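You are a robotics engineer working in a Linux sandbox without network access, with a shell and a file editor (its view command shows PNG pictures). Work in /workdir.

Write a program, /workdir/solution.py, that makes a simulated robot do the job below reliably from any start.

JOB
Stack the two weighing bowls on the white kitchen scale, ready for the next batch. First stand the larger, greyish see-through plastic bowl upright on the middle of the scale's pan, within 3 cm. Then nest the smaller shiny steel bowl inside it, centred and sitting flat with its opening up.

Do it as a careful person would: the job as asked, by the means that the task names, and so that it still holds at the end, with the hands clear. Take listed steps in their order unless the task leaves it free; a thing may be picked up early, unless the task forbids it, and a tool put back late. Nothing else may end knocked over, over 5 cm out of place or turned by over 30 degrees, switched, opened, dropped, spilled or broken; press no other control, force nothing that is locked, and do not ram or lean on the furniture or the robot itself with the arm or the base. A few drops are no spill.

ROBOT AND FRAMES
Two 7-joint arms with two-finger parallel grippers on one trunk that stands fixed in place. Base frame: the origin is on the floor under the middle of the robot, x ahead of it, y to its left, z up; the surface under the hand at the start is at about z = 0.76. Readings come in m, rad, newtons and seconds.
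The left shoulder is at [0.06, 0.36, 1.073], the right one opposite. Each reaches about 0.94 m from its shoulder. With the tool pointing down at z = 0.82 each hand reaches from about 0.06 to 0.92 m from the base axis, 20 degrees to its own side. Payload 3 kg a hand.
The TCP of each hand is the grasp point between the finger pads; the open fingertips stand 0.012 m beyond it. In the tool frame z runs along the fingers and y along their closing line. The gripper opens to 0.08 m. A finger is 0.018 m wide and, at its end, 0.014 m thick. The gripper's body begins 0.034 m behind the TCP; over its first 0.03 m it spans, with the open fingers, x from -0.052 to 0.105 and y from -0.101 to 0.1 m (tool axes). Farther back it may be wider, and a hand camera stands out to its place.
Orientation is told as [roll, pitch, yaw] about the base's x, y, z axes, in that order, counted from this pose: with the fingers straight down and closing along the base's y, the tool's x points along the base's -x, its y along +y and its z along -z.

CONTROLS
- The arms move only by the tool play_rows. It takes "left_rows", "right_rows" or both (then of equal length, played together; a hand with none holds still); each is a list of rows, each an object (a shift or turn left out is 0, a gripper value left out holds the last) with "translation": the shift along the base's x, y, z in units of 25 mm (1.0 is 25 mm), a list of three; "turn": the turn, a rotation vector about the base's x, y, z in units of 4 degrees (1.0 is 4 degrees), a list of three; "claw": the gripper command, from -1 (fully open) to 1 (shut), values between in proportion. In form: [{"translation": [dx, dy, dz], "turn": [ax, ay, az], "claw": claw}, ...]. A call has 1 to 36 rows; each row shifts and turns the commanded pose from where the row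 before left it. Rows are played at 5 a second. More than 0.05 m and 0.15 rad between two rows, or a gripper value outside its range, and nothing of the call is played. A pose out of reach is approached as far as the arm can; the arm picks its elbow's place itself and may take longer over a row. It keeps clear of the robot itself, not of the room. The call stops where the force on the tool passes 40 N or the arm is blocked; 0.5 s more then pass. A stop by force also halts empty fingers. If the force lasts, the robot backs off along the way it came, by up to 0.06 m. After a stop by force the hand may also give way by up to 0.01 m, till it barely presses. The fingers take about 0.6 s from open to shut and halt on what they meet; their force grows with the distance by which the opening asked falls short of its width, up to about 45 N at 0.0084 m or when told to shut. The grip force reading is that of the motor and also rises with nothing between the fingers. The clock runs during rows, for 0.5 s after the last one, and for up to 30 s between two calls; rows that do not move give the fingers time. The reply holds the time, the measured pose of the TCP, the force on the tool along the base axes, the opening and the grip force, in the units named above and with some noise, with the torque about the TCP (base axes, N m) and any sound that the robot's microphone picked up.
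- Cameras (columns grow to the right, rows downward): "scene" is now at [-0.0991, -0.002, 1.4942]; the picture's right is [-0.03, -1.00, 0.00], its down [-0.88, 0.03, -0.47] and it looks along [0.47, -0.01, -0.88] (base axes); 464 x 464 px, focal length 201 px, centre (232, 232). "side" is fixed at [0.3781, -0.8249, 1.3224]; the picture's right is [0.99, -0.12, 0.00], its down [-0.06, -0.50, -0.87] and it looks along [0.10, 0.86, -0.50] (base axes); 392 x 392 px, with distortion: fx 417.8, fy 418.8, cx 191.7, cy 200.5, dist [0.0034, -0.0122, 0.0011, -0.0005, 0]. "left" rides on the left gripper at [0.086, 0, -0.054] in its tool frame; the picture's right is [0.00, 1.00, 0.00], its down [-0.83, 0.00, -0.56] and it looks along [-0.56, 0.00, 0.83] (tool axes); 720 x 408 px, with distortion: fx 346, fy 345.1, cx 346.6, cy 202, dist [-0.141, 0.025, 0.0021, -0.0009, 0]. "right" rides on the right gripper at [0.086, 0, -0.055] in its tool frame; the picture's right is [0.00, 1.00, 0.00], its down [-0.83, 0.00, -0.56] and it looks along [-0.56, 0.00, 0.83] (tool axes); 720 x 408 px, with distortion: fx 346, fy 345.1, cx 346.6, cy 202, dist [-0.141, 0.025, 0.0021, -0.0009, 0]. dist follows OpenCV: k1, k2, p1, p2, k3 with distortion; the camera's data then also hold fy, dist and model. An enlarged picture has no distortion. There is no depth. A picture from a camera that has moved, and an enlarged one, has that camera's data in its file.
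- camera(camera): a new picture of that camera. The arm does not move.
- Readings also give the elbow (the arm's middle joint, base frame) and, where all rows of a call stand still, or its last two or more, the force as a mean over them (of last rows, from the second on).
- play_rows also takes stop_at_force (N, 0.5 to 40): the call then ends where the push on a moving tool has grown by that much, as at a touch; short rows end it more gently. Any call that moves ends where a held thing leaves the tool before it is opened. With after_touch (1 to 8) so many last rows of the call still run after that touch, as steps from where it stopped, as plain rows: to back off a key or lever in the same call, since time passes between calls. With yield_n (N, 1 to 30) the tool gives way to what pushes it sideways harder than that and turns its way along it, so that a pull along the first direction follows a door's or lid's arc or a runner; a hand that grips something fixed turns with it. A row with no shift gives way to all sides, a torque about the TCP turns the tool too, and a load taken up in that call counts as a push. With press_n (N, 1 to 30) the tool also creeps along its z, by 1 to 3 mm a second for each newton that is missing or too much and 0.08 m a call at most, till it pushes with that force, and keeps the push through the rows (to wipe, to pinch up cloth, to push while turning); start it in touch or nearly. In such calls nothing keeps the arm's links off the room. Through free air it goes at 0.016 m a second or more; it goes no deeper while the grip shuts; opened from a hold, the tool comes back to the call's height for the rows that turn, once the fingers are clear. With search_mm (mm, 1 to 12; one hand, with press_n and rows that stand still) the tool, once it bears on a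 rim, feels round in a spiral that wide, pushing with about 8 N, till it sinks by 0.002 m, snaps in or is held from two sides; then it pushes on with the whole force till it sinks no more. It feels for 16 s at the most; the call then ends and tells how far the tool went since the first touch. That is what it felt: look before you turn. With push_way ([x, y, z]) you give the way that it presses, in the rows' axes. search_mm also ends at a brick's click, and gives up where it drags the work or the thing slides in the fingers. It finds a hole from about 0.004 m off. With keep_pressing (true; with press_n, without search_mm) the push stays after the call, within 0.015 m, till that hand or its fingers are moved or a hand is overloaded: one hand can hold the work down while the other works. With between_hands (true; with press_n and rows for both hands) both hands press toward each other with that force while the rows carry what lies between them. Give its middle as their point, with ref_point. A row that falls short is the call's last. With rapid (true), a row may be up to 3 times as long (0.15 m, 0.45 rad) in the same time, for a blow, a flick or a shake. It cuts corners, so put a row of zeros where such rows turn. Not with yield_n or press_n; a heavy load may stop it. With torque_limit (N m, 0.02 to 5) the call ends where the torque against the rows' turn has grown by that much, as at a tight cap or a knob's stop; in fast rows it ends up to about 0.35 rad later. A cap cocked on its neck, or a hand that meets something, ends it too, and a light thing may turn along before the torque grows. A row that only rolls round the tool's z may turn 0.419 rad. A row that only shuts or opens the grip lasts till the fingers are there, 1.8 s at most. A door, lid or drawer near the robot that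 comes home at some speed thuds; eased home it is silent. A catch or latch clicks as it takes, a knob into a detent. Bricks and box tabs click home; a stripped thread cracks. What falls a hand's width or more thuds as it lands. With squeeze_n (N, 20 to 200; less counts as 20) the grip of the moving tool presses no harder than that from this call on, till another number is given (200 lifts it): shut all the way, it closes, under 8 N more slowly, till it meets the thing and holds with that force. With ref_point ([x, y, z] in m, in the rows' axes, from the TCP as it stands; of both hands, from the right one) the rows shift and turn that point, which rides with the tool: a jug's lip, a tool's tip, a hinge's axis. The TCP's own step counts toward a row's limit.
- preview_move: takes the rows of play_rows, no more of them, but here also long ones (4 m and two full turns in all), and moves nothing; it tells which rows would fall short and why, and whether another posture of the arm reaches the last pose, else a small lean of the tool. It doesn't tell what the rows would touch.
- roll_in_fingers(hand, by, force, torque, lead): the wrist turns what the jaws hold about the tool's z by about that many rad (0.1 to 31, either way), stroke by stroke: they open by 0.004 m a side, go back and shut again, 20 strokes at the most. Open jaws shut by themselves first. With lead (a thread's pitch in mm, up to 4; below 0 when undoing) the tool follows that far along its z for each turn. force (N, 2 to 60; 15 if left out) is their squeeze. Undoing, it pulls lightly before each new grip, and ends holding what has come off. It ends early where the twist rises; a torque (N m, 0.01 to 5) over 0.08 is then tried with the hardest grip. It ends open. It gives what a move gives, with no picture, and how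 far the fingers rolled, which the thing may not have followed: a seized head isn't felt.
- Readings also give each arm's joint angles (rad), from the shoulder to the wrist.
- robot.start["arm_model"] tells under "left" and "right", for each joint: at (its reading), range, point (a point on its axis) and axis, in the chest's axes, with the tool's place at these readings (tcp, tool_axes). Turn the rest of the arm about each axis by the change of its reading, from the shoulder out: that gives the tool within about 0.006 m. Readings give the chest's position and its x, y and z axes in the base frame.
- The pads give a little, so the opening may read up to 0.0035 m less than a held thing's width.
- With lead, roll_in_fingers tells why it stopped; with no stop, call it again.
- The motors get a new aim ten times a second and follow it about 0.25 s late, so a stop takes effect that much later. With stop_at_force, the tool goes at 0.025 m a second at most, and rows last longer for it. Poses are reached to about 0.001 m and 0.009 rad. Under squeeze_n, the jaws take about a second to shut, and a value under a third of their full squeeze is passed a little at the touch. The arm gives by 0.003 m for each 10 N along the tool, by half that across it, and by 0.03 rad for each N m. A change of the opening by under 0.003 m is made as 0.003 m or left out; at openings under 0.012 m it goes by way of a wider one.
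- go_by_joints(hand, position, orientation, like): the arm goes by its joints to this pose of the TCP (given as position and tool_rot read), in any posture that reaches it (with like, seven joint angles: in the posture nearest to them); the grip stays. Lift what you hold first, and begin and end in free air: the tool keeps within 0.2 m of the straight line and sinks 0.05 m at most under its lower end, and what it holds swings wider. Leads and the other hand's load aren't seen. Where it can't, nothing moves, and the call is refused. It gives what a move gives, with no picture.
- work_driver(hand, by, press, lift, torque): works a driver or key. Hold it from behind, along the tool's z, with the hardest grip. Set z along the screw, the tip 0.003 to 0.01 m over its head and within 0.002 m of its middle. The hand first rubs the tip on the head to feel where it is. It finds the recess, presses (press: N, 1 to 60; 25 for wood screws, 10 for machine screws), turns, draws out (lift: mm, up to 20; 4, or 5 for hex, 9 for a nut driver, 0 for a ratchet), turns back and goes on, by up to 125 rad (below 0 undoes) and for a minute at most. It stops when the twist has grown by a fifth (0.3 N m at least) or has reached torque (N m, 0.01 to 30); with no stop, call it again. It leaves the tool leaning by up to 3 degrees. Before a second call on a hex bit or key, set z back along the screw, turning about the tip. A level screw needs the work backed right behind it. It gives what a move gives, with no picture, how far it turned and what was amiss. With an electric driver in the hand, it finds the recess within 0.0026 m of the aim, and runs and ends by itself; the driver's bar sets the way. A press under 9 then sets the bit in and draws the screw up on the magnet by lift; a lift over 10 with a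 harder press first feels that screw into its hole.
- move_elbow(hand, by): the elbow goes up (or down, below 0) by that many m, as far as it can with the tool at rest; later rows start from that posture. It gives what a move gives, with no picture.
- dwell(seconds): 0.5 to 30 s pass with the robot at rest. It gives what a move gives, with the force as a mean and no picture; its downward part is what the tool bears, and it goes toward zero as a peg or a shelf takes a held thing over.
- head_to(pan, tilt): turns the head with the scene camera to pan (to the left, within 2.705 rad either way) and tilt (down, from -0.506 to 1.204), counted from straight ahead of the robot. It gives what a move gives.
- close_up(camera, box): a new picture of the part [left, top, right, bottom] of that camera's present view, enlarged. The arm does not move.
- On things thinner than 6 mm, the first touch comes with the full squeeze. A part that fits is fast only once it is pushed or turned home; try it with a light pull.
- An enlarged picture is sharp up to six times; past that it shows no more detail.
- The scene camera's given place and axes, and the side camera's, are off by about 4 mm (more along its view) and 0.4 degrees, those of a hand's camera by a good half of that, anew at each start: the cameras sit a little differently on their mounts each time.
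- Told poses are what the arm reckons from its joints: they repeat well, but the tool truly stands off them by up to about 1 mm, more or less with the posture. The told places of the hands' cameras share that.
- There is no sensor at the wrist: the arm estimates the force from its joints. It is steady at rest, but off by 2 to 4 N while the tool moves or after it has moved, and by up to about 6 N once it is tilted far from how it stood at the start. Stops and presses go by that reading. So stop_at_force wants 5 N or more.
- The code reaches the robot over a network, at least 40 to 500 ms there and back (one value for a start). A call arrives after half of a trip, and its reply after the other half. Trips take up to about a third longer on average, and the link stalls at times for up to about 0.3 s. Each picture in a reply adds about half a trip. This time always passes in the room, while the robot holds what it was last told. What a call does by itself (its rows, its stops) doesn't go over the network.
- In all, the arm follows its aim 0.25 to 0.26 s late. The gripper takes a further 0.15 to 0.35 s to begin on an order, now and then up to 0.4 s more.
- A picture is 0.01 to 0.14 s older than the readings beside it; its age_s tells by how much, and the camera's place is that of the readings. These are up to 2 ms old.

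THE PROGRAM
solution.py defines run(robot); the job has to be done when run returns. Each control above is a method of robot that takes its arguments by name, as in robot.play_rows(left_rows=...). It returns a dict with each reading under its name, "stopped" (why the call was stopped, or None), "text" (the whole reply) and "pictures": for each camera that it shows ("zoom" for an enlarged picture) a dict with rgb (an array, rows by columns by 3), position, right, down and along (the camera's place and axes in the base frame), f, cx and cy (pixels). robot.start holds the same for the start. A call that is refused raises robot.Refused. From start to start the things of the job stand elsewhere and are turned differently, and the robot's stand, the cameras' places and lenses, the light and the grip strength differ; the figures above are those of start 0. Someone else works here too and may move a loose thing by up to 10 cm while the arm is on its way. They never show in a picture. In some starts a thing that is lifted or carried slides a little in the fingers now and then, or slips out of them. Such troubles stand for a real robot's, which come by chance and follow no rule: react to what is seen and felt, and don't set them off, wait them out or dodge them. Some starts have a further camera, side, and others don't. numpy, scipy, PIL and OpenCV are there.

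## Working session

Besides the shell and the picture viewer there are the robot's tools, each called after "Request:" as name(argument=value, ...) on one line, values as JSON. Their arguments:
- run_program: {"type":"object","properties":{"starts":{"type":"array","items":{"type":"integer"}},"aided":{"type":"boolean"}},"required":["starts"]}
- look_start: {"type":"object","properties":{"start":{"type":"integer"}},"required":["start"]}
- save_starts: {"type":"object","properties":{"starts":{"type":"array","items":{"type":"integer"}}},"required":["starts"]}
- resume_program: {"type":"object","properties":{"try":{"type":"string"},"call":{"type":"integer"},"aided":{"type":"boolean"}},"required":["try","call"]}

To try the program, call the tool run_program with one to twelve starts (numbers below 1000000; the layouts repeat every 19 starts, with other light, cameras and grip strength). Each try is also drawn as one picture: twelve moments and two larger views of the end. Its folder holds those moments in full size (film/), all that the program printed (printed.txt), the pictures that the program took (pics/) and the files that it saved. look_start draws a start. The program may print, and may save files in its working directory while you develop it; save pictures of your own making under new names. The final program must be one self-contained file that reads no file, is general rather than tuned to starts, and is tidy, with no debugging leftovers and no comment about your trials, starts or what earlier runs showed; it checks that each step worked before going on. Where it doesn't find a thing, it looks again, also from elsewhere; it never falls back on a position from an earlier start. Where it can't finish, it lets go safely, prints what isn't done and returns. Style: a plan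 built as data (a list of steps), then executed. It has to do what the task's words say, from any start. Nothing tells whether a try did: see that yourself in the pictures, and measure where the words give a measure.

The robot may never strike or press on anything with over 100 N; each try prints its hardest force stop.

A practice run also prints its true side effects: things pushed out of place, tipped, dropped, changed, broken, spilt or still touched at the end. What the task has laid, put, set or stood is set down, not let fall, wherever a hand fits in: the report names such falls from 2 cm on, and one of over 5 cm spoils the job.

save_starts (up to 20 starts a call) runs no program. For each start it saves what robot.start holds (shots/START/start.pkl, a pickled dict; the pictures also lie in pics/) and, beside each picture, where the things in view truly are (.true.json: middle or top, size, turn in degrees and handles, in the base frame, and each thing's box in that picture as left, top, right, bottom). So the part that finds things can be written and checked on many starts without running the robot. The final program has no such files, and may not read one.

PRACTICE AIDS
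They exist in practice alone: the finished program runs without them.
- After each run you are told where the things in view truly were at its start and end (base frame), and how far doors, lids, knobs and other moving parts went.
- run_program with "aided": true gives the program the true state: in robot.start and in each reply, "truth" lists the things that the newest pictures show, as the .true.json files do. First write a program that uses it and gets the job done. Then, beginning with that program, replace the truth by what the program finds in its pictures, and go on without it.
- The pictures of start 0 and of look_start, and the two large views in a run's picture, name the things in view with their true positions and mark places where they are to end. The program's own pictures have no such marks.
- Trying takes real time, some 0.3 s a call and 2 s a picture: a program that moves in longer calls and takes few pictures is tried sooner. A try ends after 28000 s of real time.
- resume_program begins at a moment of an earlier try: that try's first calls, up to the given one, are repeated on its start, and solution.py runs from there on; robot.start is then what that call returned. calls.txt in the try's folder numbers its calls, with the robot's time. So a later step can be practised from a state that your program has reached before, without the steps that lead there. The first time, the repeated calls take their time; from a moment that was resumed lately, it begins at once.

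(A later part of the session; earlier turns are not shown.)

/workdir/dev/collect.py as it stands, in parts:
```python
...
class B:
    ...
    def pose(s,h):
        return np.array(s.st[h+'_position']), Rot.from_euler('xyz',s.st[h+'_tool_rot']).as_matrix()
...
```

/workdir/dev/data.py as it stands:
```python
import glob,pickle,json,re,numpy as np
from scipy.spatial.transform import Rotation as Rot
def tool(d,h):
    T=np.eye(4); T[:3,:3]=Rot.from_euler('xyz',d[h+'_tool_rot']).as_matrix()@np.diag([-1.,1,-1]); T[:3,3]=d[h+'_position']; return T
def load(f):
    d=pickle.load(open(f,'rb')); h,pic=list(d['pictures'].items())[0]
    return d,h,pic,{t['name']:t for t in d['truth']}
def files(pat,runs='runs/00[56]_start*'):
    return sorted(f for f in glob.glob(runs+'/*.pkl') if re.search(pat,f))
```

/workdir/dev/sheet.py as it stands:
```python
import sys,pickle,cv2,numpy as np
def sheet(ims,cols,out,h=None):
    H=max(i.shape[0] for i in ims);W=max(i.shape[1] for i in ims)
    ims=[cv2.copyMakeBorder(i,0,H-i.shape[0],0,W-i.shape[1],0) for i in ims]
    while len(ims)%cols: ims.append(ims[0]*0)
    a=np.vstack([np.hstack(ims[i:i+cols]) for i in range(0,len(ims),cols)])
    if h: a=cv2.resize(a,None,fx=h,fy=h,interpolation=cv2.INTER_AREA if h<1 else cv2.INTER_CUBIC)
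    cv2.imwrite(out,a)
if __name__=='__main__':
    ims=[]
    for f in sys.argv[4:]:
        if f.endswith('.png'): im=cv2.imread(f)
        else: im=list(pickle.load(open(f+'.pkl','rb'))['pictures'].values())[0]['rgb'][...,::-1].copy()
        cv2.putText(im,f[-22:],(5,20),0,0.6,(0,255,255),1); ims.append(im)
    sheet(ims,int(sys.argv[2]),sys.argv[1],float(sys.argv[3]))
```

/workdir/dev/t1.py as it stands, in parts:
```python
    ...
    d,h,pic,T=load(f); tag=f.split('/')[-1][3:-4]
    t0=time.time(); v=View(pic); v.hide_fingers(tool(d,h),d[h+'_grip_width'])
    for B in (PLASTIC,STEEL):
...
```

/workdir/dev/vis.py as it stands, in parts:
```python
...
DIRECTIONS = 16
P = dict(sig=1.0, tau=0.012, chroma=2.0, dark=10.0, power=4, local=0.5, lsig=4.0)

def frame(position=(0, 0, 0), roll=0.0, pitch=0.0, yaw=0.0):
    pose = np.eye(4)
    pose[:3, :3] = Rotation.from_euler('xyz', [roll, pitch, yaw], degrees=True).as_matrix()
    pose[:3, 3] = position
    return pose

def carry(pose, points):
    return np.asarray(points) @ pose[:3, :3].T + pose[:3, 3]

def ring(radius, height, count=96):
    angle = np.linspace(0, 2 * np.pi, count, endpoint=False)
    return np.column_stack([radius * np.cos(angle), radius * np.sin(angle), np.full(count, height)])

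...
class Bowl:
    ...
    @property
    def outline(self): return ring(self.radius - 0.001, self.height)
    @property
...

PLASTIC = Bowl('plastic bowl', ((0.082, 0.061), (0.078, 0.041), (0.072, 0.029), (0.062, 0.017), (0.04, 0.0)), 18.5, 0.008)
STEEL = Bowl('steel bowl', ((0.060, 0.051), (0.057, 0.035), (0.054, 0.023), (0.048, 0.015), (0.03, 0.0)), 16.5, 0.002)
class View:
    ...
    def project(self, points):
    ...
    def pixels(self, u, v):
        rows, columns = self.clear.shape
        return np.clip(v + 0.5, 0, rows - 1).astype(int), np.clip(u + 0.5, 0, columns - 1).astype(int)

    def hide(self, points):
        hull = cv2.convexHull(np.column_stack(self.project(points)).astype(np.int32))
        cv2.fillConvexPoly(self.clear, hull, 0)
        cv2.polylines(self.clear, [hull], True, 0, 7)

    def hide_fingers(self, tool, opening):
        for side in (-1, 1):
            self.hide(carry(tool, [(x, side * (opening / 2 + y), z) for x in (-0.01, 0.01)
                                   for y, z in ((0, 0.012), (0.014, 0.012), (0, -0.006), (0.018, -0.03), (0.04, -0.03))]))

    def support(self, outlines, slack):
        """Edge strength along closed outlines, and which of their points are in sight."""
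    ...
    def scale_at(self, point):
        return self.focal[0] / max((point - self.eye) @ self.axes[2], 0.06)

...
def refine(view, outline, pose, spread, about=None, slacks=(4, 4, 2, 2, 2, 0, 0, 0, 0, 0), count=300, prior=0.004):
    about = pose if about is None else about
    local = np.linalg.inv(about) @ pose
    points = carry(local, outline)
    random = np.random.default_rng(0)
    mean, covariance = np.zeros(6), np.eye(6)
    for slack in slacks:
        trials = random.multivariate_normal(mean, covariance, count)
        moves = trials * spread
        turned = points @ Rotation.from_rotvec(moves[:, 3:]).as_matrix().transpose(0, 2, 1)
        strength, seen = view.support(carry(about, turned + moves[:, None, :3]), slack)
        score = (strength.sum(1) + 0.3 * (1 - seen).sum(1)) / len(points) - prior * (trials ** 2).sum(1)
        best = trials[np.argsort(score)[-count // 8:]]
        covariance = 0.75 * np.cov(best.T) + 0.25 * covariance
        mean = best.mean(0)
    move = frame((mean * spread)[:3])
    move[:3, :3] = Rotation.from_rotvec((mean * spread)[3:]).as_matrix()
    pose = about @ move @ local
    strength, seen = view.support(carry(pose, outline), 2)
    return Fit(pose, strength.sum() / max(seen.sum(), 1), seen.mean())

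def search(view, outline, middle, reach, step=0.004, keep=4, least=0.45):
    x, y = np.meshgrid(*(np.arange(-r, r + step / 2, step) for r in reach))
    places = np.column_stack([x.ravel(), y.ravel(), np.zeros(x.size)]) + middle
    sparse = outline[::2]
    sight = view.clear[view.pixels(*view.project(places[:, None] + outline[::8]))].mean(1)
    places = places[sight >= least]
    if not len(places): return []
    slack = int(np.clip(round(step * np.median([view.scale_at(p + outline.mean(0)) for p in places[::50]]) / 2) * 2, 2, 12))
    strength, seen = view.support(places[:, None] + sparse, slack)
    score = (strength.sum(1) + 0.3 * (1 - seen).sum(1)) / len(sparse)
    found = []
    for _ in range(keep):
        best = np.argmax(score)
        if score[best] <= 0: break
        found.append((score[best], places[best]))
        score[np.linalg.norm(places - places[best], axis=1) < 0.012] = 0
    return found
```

```bash
cd /workdir && cat > dev/t2.py <<'E'
import sys,time; sys.path.insert(0,'dev')
from vis import *; import vis; from data import *
for a in sys.argv[2:]:
    k,v=a.split('='); vis.P[k]=float(v)
def grip(B,side):
    lean=frame((0,-side*(B.radius-0.0015),B.height),roll=side*B.lean)@np.diag([-1.,1,-1,1])
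    return lean@frame((0,0,B.depth))
rows={}; bias={}; ims=[]
for f in files('near|'+sys.argv[1]):
    d,h,pic,T=load(f); tag=f.split('/')[-1][3:-4]; run=f.split('/')[1]
    B=PLASTIC if tag[-1]=='p' else STEEL
    t0=time.time(); v=View(pic); TT=tool(d,h); v.hide_fingers(TT,d[h+'_grip_width'])
    if tag[:4]=='near':
        c=np.array(T[B.name]['centre']); c[2]=0.76
        x=refine(v,B.outline,frame(c),np.array([.004,.004,.003,0,0,0]))
        bias[run,h]=TT[:3,:3].T@(x.pose[:3,3]-c); continue
    if d[h+'_grip_width']<0.001: continue
    side=1 if h=='right' else -1
    nominal=TT@np.linalg.inv(grip(B,side))
    x=refine(v,B.outline,nominal,np.array([.003,.003,.004,.03,.06,.06]),about=TT,slacks=(12,12,8,8,4,4,2,2,2,0,0,0,0),count=500,prior=0.004)
    c=carry(x.pose,[0,0,B.height/2])-TT[:3,:3]@bias[run,h]; e=(c-T[B.name]['centre'])*1000
    en=(carry(nominal,[0,0,B.height/2])-T[B.name]['centre'])*1000
    tilt=np.degrees(np.arccos(x.pose[2,2]))
    r=[*e,tilt-T[B.name]['tilt'],x.match,x.seen,time.time()-t0]
    rows.setdefault(tag,[]).append(r)
    bad=abs(e).max()>4 or abs(r[3])>3 or x.match<0.6
    if bad: print('  !',f,np.round(r,2),'nominal',en.round(0))
    if tag in('over_s','low_s'):
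        v.hide(carry(x.pose,B.body)); c=np.array(T['plastic bowl']['centre']); c[2]=0.778
        fits=[refine(v,PLASTIC.outline,frame(p),np.array([.004,.004,.0015,0,0,0])) for s,p in search(v,PLASTIC.outline,c+[0.01,0.01,0],(0.1,0.1),least=0.3)]
        fits.sort(key=lambda x:-x.match); g=fits[0]; e2=(g.pose[:3,3]-TT[:3,:3]@bias[run,h]-c)*1000
        o=[y.match for y in fits if np.linalg.norm(y.pose[:3,3]-g.pose[:3,3])>0.006]
        rows.setdefault(tag+' plastic',[]).append([*e2,max(o+[0]),g.match,g.seen,0])
        rows.setdefault(tag+' rel',[]).append([*(e-e2),0,g.match,g.seen,0])
    if bad:
        im=pic['rgb'][...,::-1].copy(); im[v.clear==0]//=2
        for u,w in zip(*v.project(carry(x.pose,B.outline))): cv2.circle(im,(int(u+.5),int(w+.5)),1,(0,0,255),-1)
        cv2.putText(im,f[-26:],(5,20),0,0.6,(0,255,255),1); ims.append(im)
for k,r in rows.items():
    r=np.array(r); print(k,len(r),'mean',r[:,:4].mean(0).round(1),'sd',r[:,:4].std(0).round(1),'max',abs(r[:,:4]).max(0).round(1),'match min/mean %.2f %.2f seen %.2f t %.1f'%(r[:,4].min(),r[:,4].mean(),r[:,5].min(),r[:,6].mean()))
from sheet import sheet
if ims: sheet(ims[:9],3,'dev/a.png',0.8)
E
python3 dev/t2.py 'held|over|high|low|down'
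```

```text
Traceback (most recent call last):
  File "/workdir/dev/t2.py", line 21, in <module>
    c=carry(x.pose,[0,0,B.height/2])-TT[:3,:3]@bias[run,h]; e=(c-T[B.name]['centre'])*1000
                                               ~~~~^^^^^^^
KeyError: ('005_start2', 'right')
```

```bash
cd /workdir && ls runs/005_start2/*.pkl | xargs -n1 basename | tr '\n' ' '; sed -i "s#runs/00\[56\]_start\*#runs/006_start*#" dev/data.py; python3 dev/t2.py 'held|over|high|low|down'
```

```text
01_survey.pkl 02_survey.pkl 03_scale.pkl 04_hover_p.pkl 05_near_p.pkl 06_in_p.pkl 07_held_p.pkl 08_over_p.pkl 09_down_p.pkl 10_check_p.pkl 11_hover_s.pkl 12_near_s.pkl 13_in_s.pkl 14_held_s.pkl 15_held_s.pkl 16_high_s.pkl 17_over_s.pkl 18_low_s.pkl 19_down_s.pkl 20_check_s.pkl Traceback (most recent call last):
  File "/workdir/dev/t2.py", line 21, in <module>
    c=carry(x.pose,[0,0,B.height/2])-TT[:3,:3]@bias[run,h]; e=(c-T[B.name]['centre'])*1000
                                               ~~~~^^^^^^^
KeyError: ('006_start1', 'right')
```

```bash
cd /workdir && sed -i "s#runs/006_start\*#runs/00[56]_start*#" dev/data.py; python3 dev/t2.py '_held|_over|_high|_low|_down'
```

```text
  ! runs/005_start2/15_held_s.pkl [ 5.12 -2.57 -1.21  1.27  0.85  0.67  0.29] nominal [3. 0. 0.]
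  ! runs/005_start2/16_high_s.pkl [ 6.8  -3.62 -3.2   1.48  0.82  0.68  0.29] nominal [ 3.  1. -1.]
  ! runs/005_start2/18_low_s.pkl [ 5.2  -2.49 -1.85  1.06  0.79  0.69  0.29] nominal [ 3.  1. -0.]
  ! runs/005_start2/19_down_s.pkl [ 6.44 -3.58 -2.4   1.88  0.81  0.68  0.26] nominal [ 3.  1. -1.]
  ! runs/006_start10/19_down_s.pkl [ 4.59 -2.12 -1.75  1.76  0.82  0.69  0.26] nominal [ 3.  1. -1.]
  ! runs/006_start14/08_held_p.pkl [ 1.6   5.98 -2.16  1.51  0.69  0.52  0.27] nominal [2. 2. 0.]
  ! runs/006_start14/09_over_p.pkl [ 4.61  3.54 -1.93  1.28  0.74  0.52  0.28] nominal [ 4. -0.  0.]
  ! runs/006_start14/10_down_p.pkl [ 3.95  4.06 -1.38  1.28  0.75  0.52  0.29] nominal [3. 0. 1.]
  ! runs/006_start14/15_held_s.pkl [ 0.58  4.51 -1.6   0.3   0.85  0.7   0.28] nominal [ 2.  2. -1.]
  ! runs/006_start4/10_over_p.pkl [ 4.21  2.67 -0.49 -0.08  0.83  0.46  0.27] nominal [-6.  4.  1.]
  ! runs/006_start5/07_held_p.pkl [ 0.92  5.52 -1.67  1.65  0.7   0.53  0.25] nominal [2. 1. 0.]
  ! runs/006_start7/08_held_p.pkl [ 1.55  4.77 -2.32 -0.8   0.74  0.5   0.28] nominal [-4.  1. -1.]
  ! runs/006_start8/08_over_p.pkl [ 4.94  3.77 -1.36  0.5   0.82  0.44  0.32] nominal [ 7. -1.  0.]
  ! runs/006_start8/09_down_p.pkl [ 4.84  3.69 -1.61  0.49  0.8   0.43  0.3 ] nominal [ 6. -1. -0.]
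held_p 13 mean [ 1.1  2.3 -0.7  0.3] sd [0.9 2.  1.  0.7] max [2.7 6.  2.3 1.6] match min/mean 0.69 0.78 seen 0.46 t 0.3
over_p 13 mean [ 2.7  2.  -0.4  0.1] sd [1.6 1.2 0.8 0.5] max [4.9 3.8 1.9 1.3] match min/mean 0.74 0.80 seen 0.44 t 0.3
down_p 13 mean [ 2.7  2.2 -0.7  0.2] sd [1.5 1.2 0.7 0.5] max [4.8 4.1 1.8 1.3] match min/mean 0.73 0.77 seen 0.43 t 0.3
held_s 26 mean [ 1.2  0.8 -0.1  0.3] sd [1.1 1.6 0.9 0.7] max [5.1 4.5 2.5 1.8] match min/mean 0.76 0.83 seen 0.65 t 0.3
high_s 13 mean [ 2.1  0.1 -0.2  0.3] sd [1.7 1.4 1.  0.7] max [6.8 3.6 3.2 1.5] match min/mean 0.76 0.80 seen 0.66 t 0.3
over_s 13 mean [ 2.   0.4  0.2 -0. ] sd [0.8 1.1 0.5 0.6] max [3.5 2.2 1.2 1.5] match min/mean 0.79 0.83 seen 0.65 t 0.3
over_s plastic 13 mean [ 1.  -0.1  0.8  0.4] sd [1.1 0.6 1.2 0.1] max [3.2 1.6 3.1 0.7] match min/mean 0.75 0.81 seen 0.40 t 0.0
over_s rel 13 mean [ 1.1  0.5 -0.6  0. ] sd [1.2 0.9 1.2 0. ] max [3.3 1.8 2.8 0. ] match min/mean 0.75 0.81 seen 0.40 t 0.0
low_s 13 mean [2.1 0.1 0.3 0.1] sd [1.2 1.  0.8 0.5] max [5.2 2.5 1.8 1.1] match min/mean 0.78 0.82 seen 0.66 t 0.3
low_s plastic 13 mean [ 5.   0.7 -0.   0.4] sd [11.1  1.2  1.8  0.1] max [43.3  2.5  5.2  0.7] match min/mean 0.71 0.78 seen 0.04 t 0.0
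low_s rel 13 mean [-3.  -0.6  0.3  0. ] sd [10.2  1.6  1.3  0. ] max [38.1  4.9  3.3  0. ] match min/mean 0.71 0.78 seen 0.04 t 0.0
down_s 13 mean [ 2.1 -0.4  0.3  0.2] sd [1.6 1.2 1.1 0.8] max [6.4 3.6 2.4 1.9] match min/mean 0.81 0.82 seen 0.66 t 0.3
```

```bash
cd /workdir && cat > dev/t3.py <<'E'
import sys,time; sys.path.insert(0,'dev')
from vis import *; import vis; from data import *
# joint calibration: per run & hand camera offset, then mean edge response over (r,z)
from scipy.optimize import minimize
vis.P['sig']=0.8
for B,pat in ((STEEL,'hover_s|near_s|in_s'),(PLASTIC,'hover_p|near_p|in_p')):
    rs=B.radius+np.arange(-0.006,0.0031,0.0005); zs=B.height+np.arange(-0.004,0.0031,0.0005); M=np.zeros((len(zs),len(rs))); n=0
    for run in sorted(glob.glob('runs/00[56]_start*')):
        V=[]
        fs=files(pat,run); last=load(fs[-1])[3][B.name]['centre']
        for f in fs:
            d,h,pic,T=load(f)
            if np.abs(np.array(T[B.name]['centre'])-last).max()>0.0011: continue
            v=View(pic); v.hide_fingers(tool(d,h),d[h+'_grip_width']); V.append(v)
        if len(V)<3: continue
        c=np.array(last); c[2]=0.76
        x=refine(V[1],B.outline,frame(c),np.array([.004,.004,.003,0,0,0]))
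        for i,z in enumerate(zs):
            for j,r in enumerate(rs):
                s,seen=V[2].support(carry(x.pose,ring(r,z,200)),0); M[i,j]+=s.sum()/seen.sum()
        n+=1
    print(B.name,n); print('      ',' '.join('%4.1f'%(r*1000) for r in rs))
    for z,m in zip(zs,M/n): print('%5.1f '%(z*1000),' '.join('%4d'%(100*a) for a in m))
E
python3 dev/t3.py
python3 - <<'E'
import sys; sys.path.insert(0,'/workdir/dev')
import cv2,numpy as np,os
os.chdir('/workdir')
from data import *; from sheet import sheet
ims=[]
for f in ['runs/005_start2/16_high_s.pkl','runs/006_start8/08_over_p.pkl']:
    ims.append(load(f)[2]['rgb'][...,::-1].copy())
sheet(ims,2,'dev/a.png',1.3)
E
```

```text
steel bowl 13
       54.0 54.5 55.0 55.5 56.0 56.5 57.0 57.5 58.0 58.5 59.0 59.5 60.0 60.5 61.0 61.5 62.0 62.5 63.0
 47.0    21   26   30   32   29   24   20   19   19   19   17   16   16   16   15   15   15   15   15
 47.5    20   22   27   32   33   29   24   21   20   20   18   17   16   16   16   15   15   16   15
 48.0    22   21   22   27   32   33   29   24   21   20   19   18   17   17   16   16   16   16   17
 48.5    23   23   22   23   28   32   34   30   24   22   21   20   19   18   18   18   19   20   22
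 49.0    20   24   25   23   23   27   33   35   31   26   24   22   21   21   21   23   25   27   28
 49.5    13   19   25   27   23   22   27   35   39   36   31   29   28   28   30   31   31   31   31
 50.0    10   13   20   27   29   23   22   31   44   51   48   41   38   36   34   33   31   29   28
 50.5    10    9   12   21   32   32   29   33   46   65   70   56   42   35   31   29   27   25   25
 51.0    11   11   12   17   32   44   44   45   51   68   78   66   43   31   27   25   24   22   21
 51.5    15   17   19   22   30   46   55   61   59   60   70   66   46   30   23   20   19   18   16
 52.0    22   23   25   27   31   42   57   68   66   55   54   53   45   32   21   15   13   12   12
 52.5    27   28   29   32   35   41   52   63   64   53   41   37   35   31   22   14   10    9    9
 53.0    30   32   33   35   37   39   41   47   49   45   36   26   24   25   25   19   12    9    8
 53.5    33   34   34   33   32   31   29   30   32   34   33   27   21   20   23   23   18   12   10
 54.0    31   30   28   26   23   21   19   19   22   25   28   29   24   19   20   21   22   18   13
plastic bowl 13
       76.0 76.5 77.0 77.5 78.0 78.5 79.0 79.5 80.0 80.5 81.0 81.5 82.0 82.5 83.0 83.5 84.0 84.5 85.0
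 57.0    19   21   26   30   28   25   23   22   23   22   20   18   17   16   15   16   16   16   16
 57.5    20   20   22   28   33   29   26   24   23   23   21   19   17   16   15   15   15   15   16
 58.0    23   21   20   22   31   34   31   27   25   24   22   19   17   15   14   14   15   15   16
 58.5    25   25   22   21   24   32   36   33   28   26   24   19   16   15   15   16   17   18   19
 59.0    25   27   25   22   22   25   32   38   34   29   26   21   18   17   19   20   22   24   26
 59.5    16   25   29   28   25   24   25   36   44   39   33   26   23   24   25   26   29   30   32
 60.0    14   16   27   31   32   30   26   29   47   57   48   34   29   30   32   33   35   36   37
 60.5    15   17   21   35   41   42   39   33   40   63   66   47   35   35   36   36   36   36   36
 61.0    21   23   26   33   47   53   53   44   39   55   72   61   42   36   35   34   33   31   29
 61.5    29   30   33   35   42   56   60   56   43   45   60   64   49   34   29   27   25   24   21
 62.0    35   35   36   37   39   46   56   57   47   39   42   49   48   36   24   20   19   18   18
 62.5    35   35   34   34   33   34   41   49   45   37   32   33   38   38   30   20   16   17   16
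 63.0    31   29   27   26   24   24   28   35   39   39   33   29   29   34   35   28   20   16   16
 63.5    24   22   20   20   20   19   21   26   33   37   37   32   28   29   32   33   26   19   16
 64.0    18   17   17   18   18   18   19   23   27   32   36   35   31   27   27   30   31   25   19
```

View /workdir/dev/a.png

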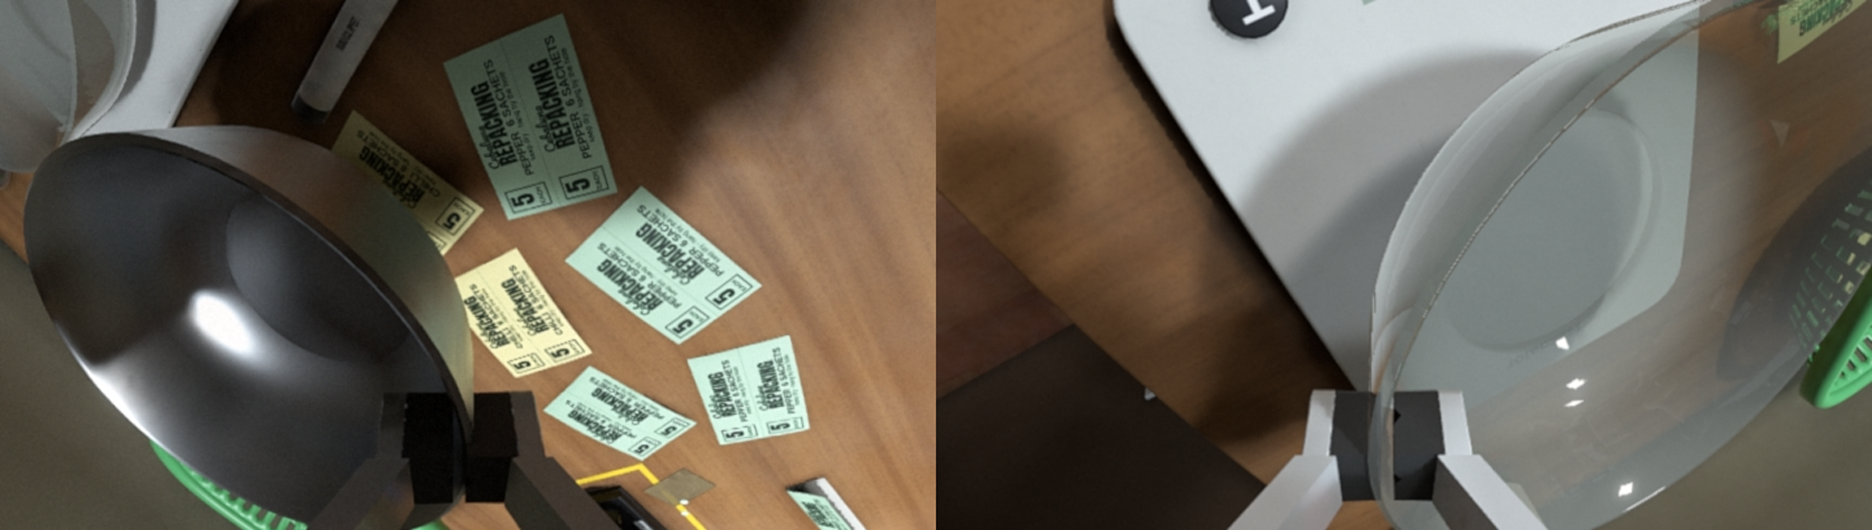

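```bash
cd /workdir && python3 - <<'E'
s=open('dev/vis.py').read()
s=s.replace("def outline(self): return ring(self.radius - 0.001, self.height)","def outline(self): return np.stack([ring(self.radius - inset - P['in'+self.name[0]], self.height) for inset in (0, P['band'+self.name[0]])])")
s=s.replace("lsig=4.0)","lsig=4.0, ins=0.0, inp=0.0, bands=0.002, bandp=0.0025)")
s=s.replace("""turned = points @ Rotation.from_rotvec(moves[:, 3:]).as_matrix().transpose(0, 2, 1)
        strength, seen = view.support(carry(about, turned + moves[:, None, :3]), slack)
        score = (strength.sum(1) + 0.3 * (1 - seen).sum(1)) / len(points) - prior""","""turned = points @ Rotation.from_rotvec(moves[:, 3:]).as_matrix().transpose(0, 2, 1)[:, None]
        strength, seen = view.support(carry(about, turned + moves[:, None, None, :3]), slack)
        score = (strength + 0.3 * (1 - seen)).mean((1, 2)) - prior""")
s=s.replace("    x, y = np.meshgrid(*(np.arange","    outline = outline[0]\n    x, y = np.meshgrid(*(np.arange")
s=s.replace("strength, seen = view.support(carry(pose, outline), 2)","strength, seen = view.support(carry(pose, outline[0]), 2)")
open('dev/vis.py','w').write(s)
E
for a in "sig=1.0" "sig=0.8" "sig=0.8 bands=0.0025 bandp=0.003" "sig=0.8 ins=0.0005 inp=0.0005"; do echo "== $a"; python3 dev/t2.py '_held|_over|_high' $a | grep -v '!' | cut -c1-130; done
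```

```text
== sig=1.0
== sig=0.8
== sig=0.8 bands=0.0025 bandp=0.003
== sig=0.8 ins=0.0005 inp=0.0005Traceback (most recent call last):
  File "/workdir/dev/t2.py", line 37, in <module>
    for u,w in zip(*v.project(carry(x.pose,B.outline))): cv2.circle(im,(int(u+.5),int(w+.5)),1,(0,0,255),-1)
                                                                        ~~~^^^^^^
TypeError: only length-1 arrays can be converted to Python scalars
Traceback (most recent call last):
  File "/workdir/dev/t2.py", line 37, in <module>
    for u,w in zip(*v.project(carry(x.pose,B.outline))): cv2.circle(im,(int(u+.5),int(w+.5)),1,(0,0,255),-1)
                                                                        ~~~^^^^^^
TypeError: only length-1 arrays can be converted to Python scalars
Traceback (most recent call last):
  File "/workdir/dev/t2.py", line 37, in <module>
    for u,w in zip(*v.project(carry(x.pose,B.outline))): cv2.circle(im,(int(u+.5),int(w+.5)),1,(0,0,255),-1)
                                                                        ~~~^^^^^^
TypeError: only length-1 arrays can be converted to Python scalars
Traceback (most recent call last):
  File "/workdir/dev/t2.py", line 37, in <module>
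    for u,w in zip(*v.project(carry(x.pose,B.outline))): cv2.circle(im,(int(u+.5),int(w+.5)),1,(0,0,255),-1)
                                                                        ~~~^^^^^^
TypeError: only length-1 arrays can be converted to Python scalars
```

```bash
cd /workdir && sed -i 's/zip(\*v.project(carry(x.pose,B.outline)))/zip(*v.project(carry(x.pose,B.outline[0])))/' dev/t2.py
run(){ echo "== $1"; OMP_NUM_THREADS=1 python3 dev/t2.py '_held|_over|_high' $1 2>&1 | grep -v '!' | cut -c1-130; }
(run "sig=1.0" > /tmp/o1; run "sig=0.8 bands=0.0025 bandp=0.003" >/tmp/o3) & (run "sig=0.8" >/tmp/o2; run "sig=0.8 ins=0.0005 inp=0.0005" >/tmp/o4); wait; cat /tmp/o[1-4]
```

```text
== sig=1.0
held_p 13 mean [ 0.4  1.1 -0.3  0.2] sd [0.5 0.9 0.8 0.6] max [1.3 2.5 1.7 1. ] match min/mean 0.74 0.79 seen 0.42 t 0.3
over_p 13 mean [ 0.8  1.4 -0.3  0.2] sd [0.8 1.  0.7 0.4] max [1.9 3.7 1.5 1. ] match min/mean 0.69 0.77 seen 0.43 t 0.3
held_s 26 mean [ 0.6  0.5 -0.1  0.2] sd [0.6 1.1 0.8 0.6] max [2.2 4.1 2.8 1. ] match min/mean 0.73 0.80 seen 0.65 t 0.3
high_s 13 mean [ 0.4 -0.1 -0.1  0.1] sd [1.4 0.8 0.7 0.5] max [3.3 1.5 1.5 0.7] match min/mean 0.69 0.74 seen 0.67 t 0.3
over_s 13 mean [0.8 0.3 0.  0.1] sd [1.2 1.4 0.8 0.6] max [2.5 4.4 1.8 1.1] match min/mean 0.75 0.78 seen 0.66 t 0.3
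over_s plastic 13 mean [ 0.6 -0.   0.5  0.4] sd [0.5 0.5 1.  0.1] max [1.7 1.1 2.3 0.6] match min/mean 0.71 0.80 seen 0.40 t 0.0
over_s rel 13 mean [ 0.3  0.3 -0.5  0. ] sd [1.1 1.3 1.1 0. ] max [2.2 4.3 2.4 0. ] match min/mean 0.71 0.80 seen 0.40 t 0.0
== sig=0.8
held_p 13 mean [ 0.4  1.2 -0.7  0.4] sd [0.5 1.  1.8 0.8] max [1.3 2.8 6.3 2.4] match min/mean 0.59 0.77 seen 0.42 t 0.3
over_p 13 mean [ 1.   1.4 -0.4  0.2] sd [0.7 0.9 0.7 0.5] max [2.4 3.2 1.4 1. ] match min/mean 0.68 0.76 seen 0.43 t 0.3
held_s 26 mean [ 0.6  0.5 -0.2  0.2] sd [0.6 1.1 0.8 0.6] max [2.3 4.  2.7 1. ] match min/mean 0.74 0.80 seen 0.65 t 0.3
high_s 13 mean [ 0.5 -0.1 -0.2  0.2] sd [1.5 0.9 0.8 0.5] max [3.7 1.7 1.8 0.8] match min/mean 0.68 0.75 seen 0.66 t 0.3
over_s 13 mean [ 0.9  0.3 -0.   0.1] sd [1.2 1.5 0.8 0.6] max [2.5 4.4 1.8 1.1] match min/mean 0.74 0.78 seen 0.66 t 0.3
over_s plastic 13 mean [0.6 0.1 0.3 0.4] sd [0.5 0.5 0.9 0.1] max [1.8 1.  2.  0.6] match min/mean 0.75 0.81 seen 0.40 t 0.0
over_s rel 13 mean [ 0.3  0.2 -0.4  0. ] sd [1.1 1.3 1.  0. ] max [2.2 4.2 2.3 0. ] match min/mean 0.75 0.81 seen 0.40 t 0.0
== sig=0.8 bands=0.0025 bandp=0.003
held_p 13 mean [ 0.7  1.1 -0.3  0.1] sd [0.8 1.  0.7 0.6] max [2.8 3.1 1.6 1.1] match min/mean 0.72 0.79 seen 0.42 t 0.3
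over_p 13 mean [ 1.2  1.5 -0.4  0.3] sd [1.1 1.  0.7 0.6] max [3.6 3.  2.1 1.6] match min/mean 0.66 0.76 seen 0.43 t 0.3
held_s 26 mean [ 1.1  0.5 -0.4  0.3] sd [0.5 1.4 0.8 0.7] max [2.5 4.7 2.7 1.2] match min/mean 0.77 0.82 seen 0.65 t 0.4
high_s 13 mean [ 1.3 -0.1 -0.5  0.3] sd [1.2 0.8 0.6 0.6] max [4.2 2.  2.1 1.2] match min/mean 0.76 0.79 seen 0.65 t 0.4
over_s 13 mean [ 1.  -0.  -0.   0.2] sd [1.1 0.8 0.6 0.7] max [2.9 1.3 1.2 1.4] match min/mean 0.66 0.78 seen 0.66 t 0.4
over_s plastic 13 mean [ 0.4 -0.1  0.1  0.4] sd [0.6 0.5 0.9 0.1] max [2.  1.  1.7 0.6] match min/mean 0.72 0.81 seen 0.40 t 0.0
over_s rel 13 mean [ 0.6  0.1 -0.1  0. ] sd [0.8 0.6 0.8 0. ] max [2.  1.3 2.  0. ] match min/mean 0.72 0.81 seen 0.40 t 0.0
== sig=0.8 ins=0.0005 inp=0.0005
held_p 13 mean [ 0.7  1.4 -0.6  0.1] sd [1.1 1.3 0.9 0.7] max [4.2 4.2 2.  1.7] match min/mean 0.66 0.77 seen 0.42 t 0.3
over_p 13 mean [ 1.4  1.7 -0.8  0.3] sd [1.3 1.3 0.9 0.6] max [4.4 3.9 2.5 1.5] match min/mean 0.69 0.75 seen 0.42 t 0.3
held_s 26 mean [ 0.8  0.8 -0.6  0.2] sd [0.6 1.4 0.9 0.6] max [2.3 4.9 3.1 1.1] match min/mean 0.76 0.80 seen 0.65 t 0.4
high_s 13 mean [ 0.8  0.1 -0.6  0.2] sd [1.4 0.9 0.7 0.5] max [4.1 1.9 2.2 0.9] match min/mean 0.71 0.76 seen 0.66 t 0.3
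over_s 13 mean [ 1.   0.4 -0.3  0.1] sd [1.2 1.4 0.7 0.6] max [2.6 4.4 2.  1. ] match min/mean 0.74 0.78 seen 0.67 t 0.3
over_s plastic 13 mean [0.9 0.2 0.1 0.5] sd [0.5 0.7 0.9 0.1] max [2.1 1.3 1.9 0.6] match min/mean 0.77 0.81 seen 0.40 t 0.0
over_s rel 13 mean [ 0.1  0.2 -0.4  0. ] sd [1.  1.2 1.  0. ] max [1.9 4.  2.3 0. ] match min/mean 0.77 0.81 seen 0.40 t 0.0
```

```bash
cd /workdir && sed -i "s/bands=0.002, bandp=0.0025/bands=0.0023, bandp=0.0027/" dev/vis.py && python3 - <<'E'
import sys; sys.path.insert(0,'dev')
from vis import *; from data import *; from sheet import sheet
ims=[]
for f in files('_scale')[:8]:
    d,h,pic,T=load(f); v=View(pic); c=np.array(T['kitchen scale']['centre']); 
    x,y=np.meshgrid(np.arange(0.14,-0.14,-0.0005),np.arange(0.11,-0.11,-0.0005),indexing='ij')
    u,w=v.project(np.stack([x+c[0],y+c[1],x*0+0.778],-1)); im=cv2.remap(pic['rgb'][...,::-1].copy(),u,w,cv2.INTER_CUBIC)
    cv2.rectangle(im,(220-170,280-220),(220+170,280+220),(0,0,255),1); ims.append(im)
sheet(ims,4,'dev/a.png')
E
```

```text
(no output)
```

View /workdir/dev/a.png

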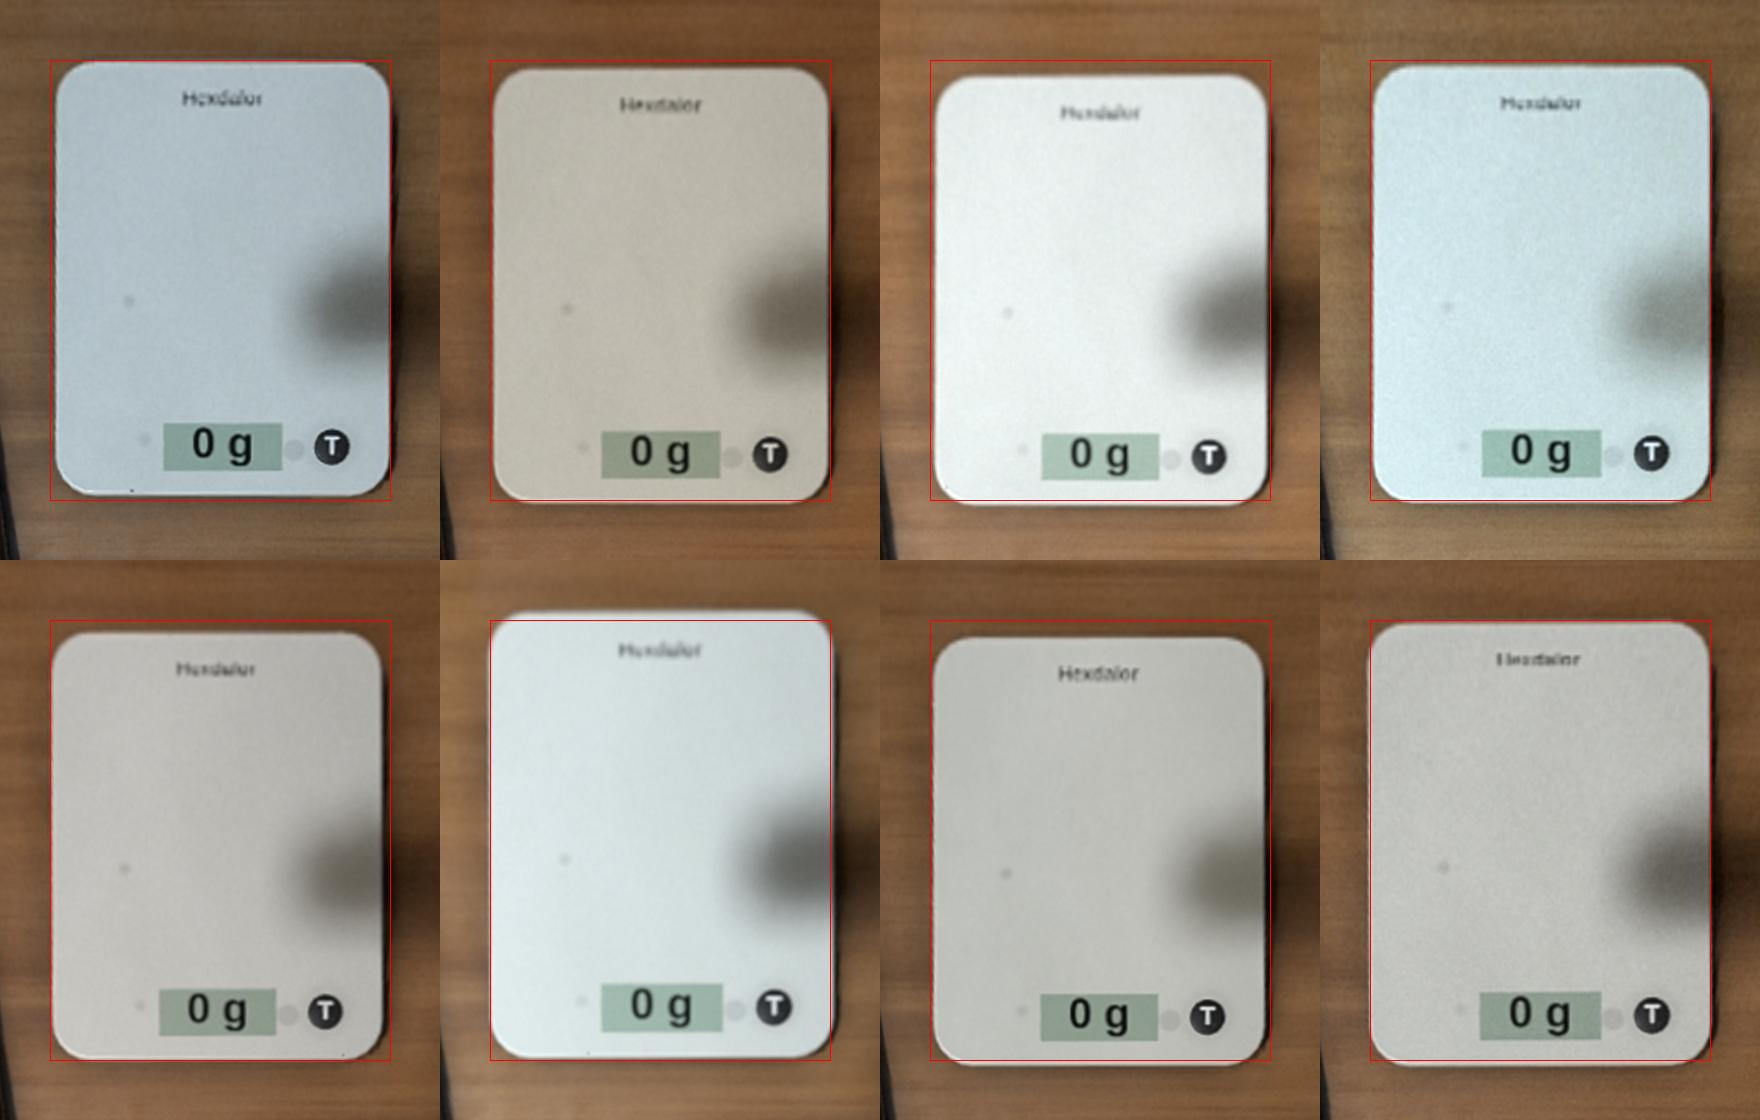

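```bash
cd /workdir && python3 - <<'E'
s=open('dev/vis.py').read()
s=s[:s.index('def search(')]
s+='''def plate(length, width, corner, middle=(0.0, 0.0), count=96):
    """Evenly spaced points round a flat rectangle with rounded corners."""
    arcs = ring(corner, 0.0, 64)
    path = arcs + np.sign(np.roll(arcs, -1, 0) + arcs) * [length / 2 - corner, width / 2 - corner, 0] + [*middle, 0]
    path = np.vstack([path, path[:1]])
    run = np.r_[0, np.cumsum(np.linalg.norm(np.diff(path, axis=0), axis=1))]
    return np.column_stack([np.interp(np.linspace(0, run[-1], count, endpoint=False), run, c) for c in path.T])

SCALE_OUTLINE = plate(0.217, 0.167, 0.02)[None]
SCALE_MARKS = np.stack([plate(0.0235, 0.059, 0.001, (-0.085, 0.0), 32), ring(0.009, 0.002, 32) + [-0.086, -0.055, 0]])

def search(view, outline, middle, reach, step=0.004, yaws=(0,), keep=4, least=0.45):
    outline = outline[0, ::2]
    x, y = np.meshgrid(*(np.arange(-r, r + step / 2, step) for r in reach))
    places = np.column_stack([x.ravel(), y.ravel(), np.zeros(x.size)]) + middle
    places = places[view.clear[view.pixels(*view.project(places[:, None] + outline[::4]))].mean(1) >= least]
    if not len(places): return []
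    slack = int(np.clip(round(step * np.median([view.scale_at(p + outline.mean(0)) for p in places[::50]]) / 2) * 2, 0, 12))
    scores = []
    for yaw in yaws:
        strength, seen = view.support(places[:, None] + carry(frame(yaw=yaw), outline), slack)
        scores.append((strength + 0.3 * (1 - seen)).mean(1))
    score, turn = np.max(scores, 0), np.argmax(scores, 0)
    found = []
    for _ in range(keep):
        best = np.argmax(score)
        if score[best] <= 0: break
        found.append(frame(places[best], yaw=yaws[turn[best]]))
        score[np.linalg.norm(places - places[best], axis=1) < 3 * step] = 0
    return found
'''
open('dev/vis.py','w').write(s)
E
cat > dev/t4.py <<'E'
import sys,time; sys.path.insert(0,'dev')
from vis import *; import vis; from data import *
for a in sys.argv[1:]:
    k,v=a.split('='); vis.P[k]=float(v)
for s in range(19):
    d=pickle.load(open(f'shots/{s}/start.pkl','rb')); T={t['name']:t for t in json.load(open(f'shots/{s}/pics/000_scene.true.json'))['things']}
    t0=time.time(); v=View(d['pictures']['scene']); out=''
    for name,o,z,kw in (('plastic bowl',PLASTIC.outline,0.76,{}),('steel bowl',STEEL.outline,0.76,{}),('kitchen scale',SCALE_OUTLINE,0.778,dict(step=0.008,yaws=range(0,180,6)))):
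        fits=[refine(v,o,p,np.array([.004,.004,.005,0,0,0.05 if kw else 0]),slacks=(2,2,0,0,0,0),count=200) for p in search(v,o,np.array([0.55,0.05,z]),(0.4,0.7),**kw)]
        fits.sort(key=lambda x:-x.match); g=fits[0]
        e=(g.pose[:2,3]-T[name]['centre'][:2])*1000 if name in T else [0,0]
        oth=[y.match for y in fits if np.linalg.norm(y.pose[:2,3]-g.pose[:2,3])>0.01]
        out+=' | %s %4d %4d m %.2f next %.2f'%(name[:5],*e,g.match,max(oth+[0]))
    print(s,out,'%.1fs'%(time.time()-t0))
E
python3 dev/t4.py
```

```text
0  | plast  -30   -7 m 0.66 next 0.64 | steel   -2    6 m 0.79 next 0.72 | kitch  -19   19 m 0.86 next 0.86 2.8s
1  | plast    4    0 m 0.83 next 0.65 | steel    0    0 m 0.73 next 0.72 | kitch   -3    1 m 0.85 next 0.85 2.7s
2  | plast   -2   -2 m 0.84 next 0.64 | steel   -2   -5 m 0.78 next 0.74 | kitch    0    0 m 0.82 next 0.81 2.4s
3  | plast    0    6 m 0.82 next 0.58 | steel    1    7 m 0.71 next 0.65 | kitch    0    0 m 0.83 next 0.82 2.7s
4  | plast   -4    5 m 0.80 next 0.64 | steel   -3    3 m 0.79 next 0.70 | kitch    0    0 m 0.87 next 0.86 2.6s
5  | plast   -3    7 m 0.84 next 0.00 | steel    4    5 m 0.74 next 0.70 | kitch    0    0 m 0.85 next 0.84 2.5s
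6  | plast    0    4 m 0.85 next 0.00 | steel    4   12 m 0.76 next 0.67 | kitch    1    6 m 0.83 next 0.81 2.4s
7  | plast    1   10 m 0.84 next 0.00 | steel    6    8 m 0.80 next 0.66 | kitch    0   10 m 0.85 next 0.83 3.0s
8  | plast   -1   -6 m 0.84 next 0.62 | steel    2   -4 m 0.82 next 0.72 | kitch   -9   -3 m 0.86 next 0.84 2.4s
9  | plast    8   -5 m 0.81 next 0.00 | steel   12    0 m 0.79 next 0.68 | kitch    1   -6 m 0.77 next 0.75 2.5s
10  | plast   -1    9 m 0.82 next 0.66 | steel    7   13 m 0.76 next 0.75 | kitch   -3   11 m 0.87 next 0.86 2.7s
11  | plast  -13    6 m 0.85 next 0.00 | steel   -5    5 m 0.78 next 0.69 | kitch    0    0 m 0.87 next 0.85 2.5s
12  | plast   -4    6 m 0.77 next 0.60 | steel   -1    3 m 0.80 next 0.72 | kitch  -19   11 m 0.84 next 0.84 2.5s
13  | plast    3    7 m 0.85 next 0.61 | steel    4    9 m 0.81 next 0.71 | kitch    0    0 m 0.86 next 0.85 2.6s
14  | plast   -2    2 m 0.84 next 0.61 | steel    4    2 m 0.78 next 0.66 | kitch  -10    4 m 0.86 next 0.85 2.4s
15  | plast    6    5 m 0.80 next 0.63 | steel   14    6 m 0.78 next 0.67 | kitch   -4    8 m 0.85 next 0.84 2.5s
16  | plast    3    6 m 0.83 next 0.60 | steel    8    4 m 0.78 next 0.67 | kitch    0    0 m 0.84 next 0.83 2.5s
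17  | plast   -8    2 m 0.85 next 0.47 | steel   -3    2 m 0.81 next 0.70 | kitch  -12    9 m 0.88 next 0.87 2.4s
18  | plast   -3    7 m 0.84 next 0.59 | steel    0   13 m 0.77 next 0.71 | kitch  -18   13 m 0.87 next 0.87 2.4s
```

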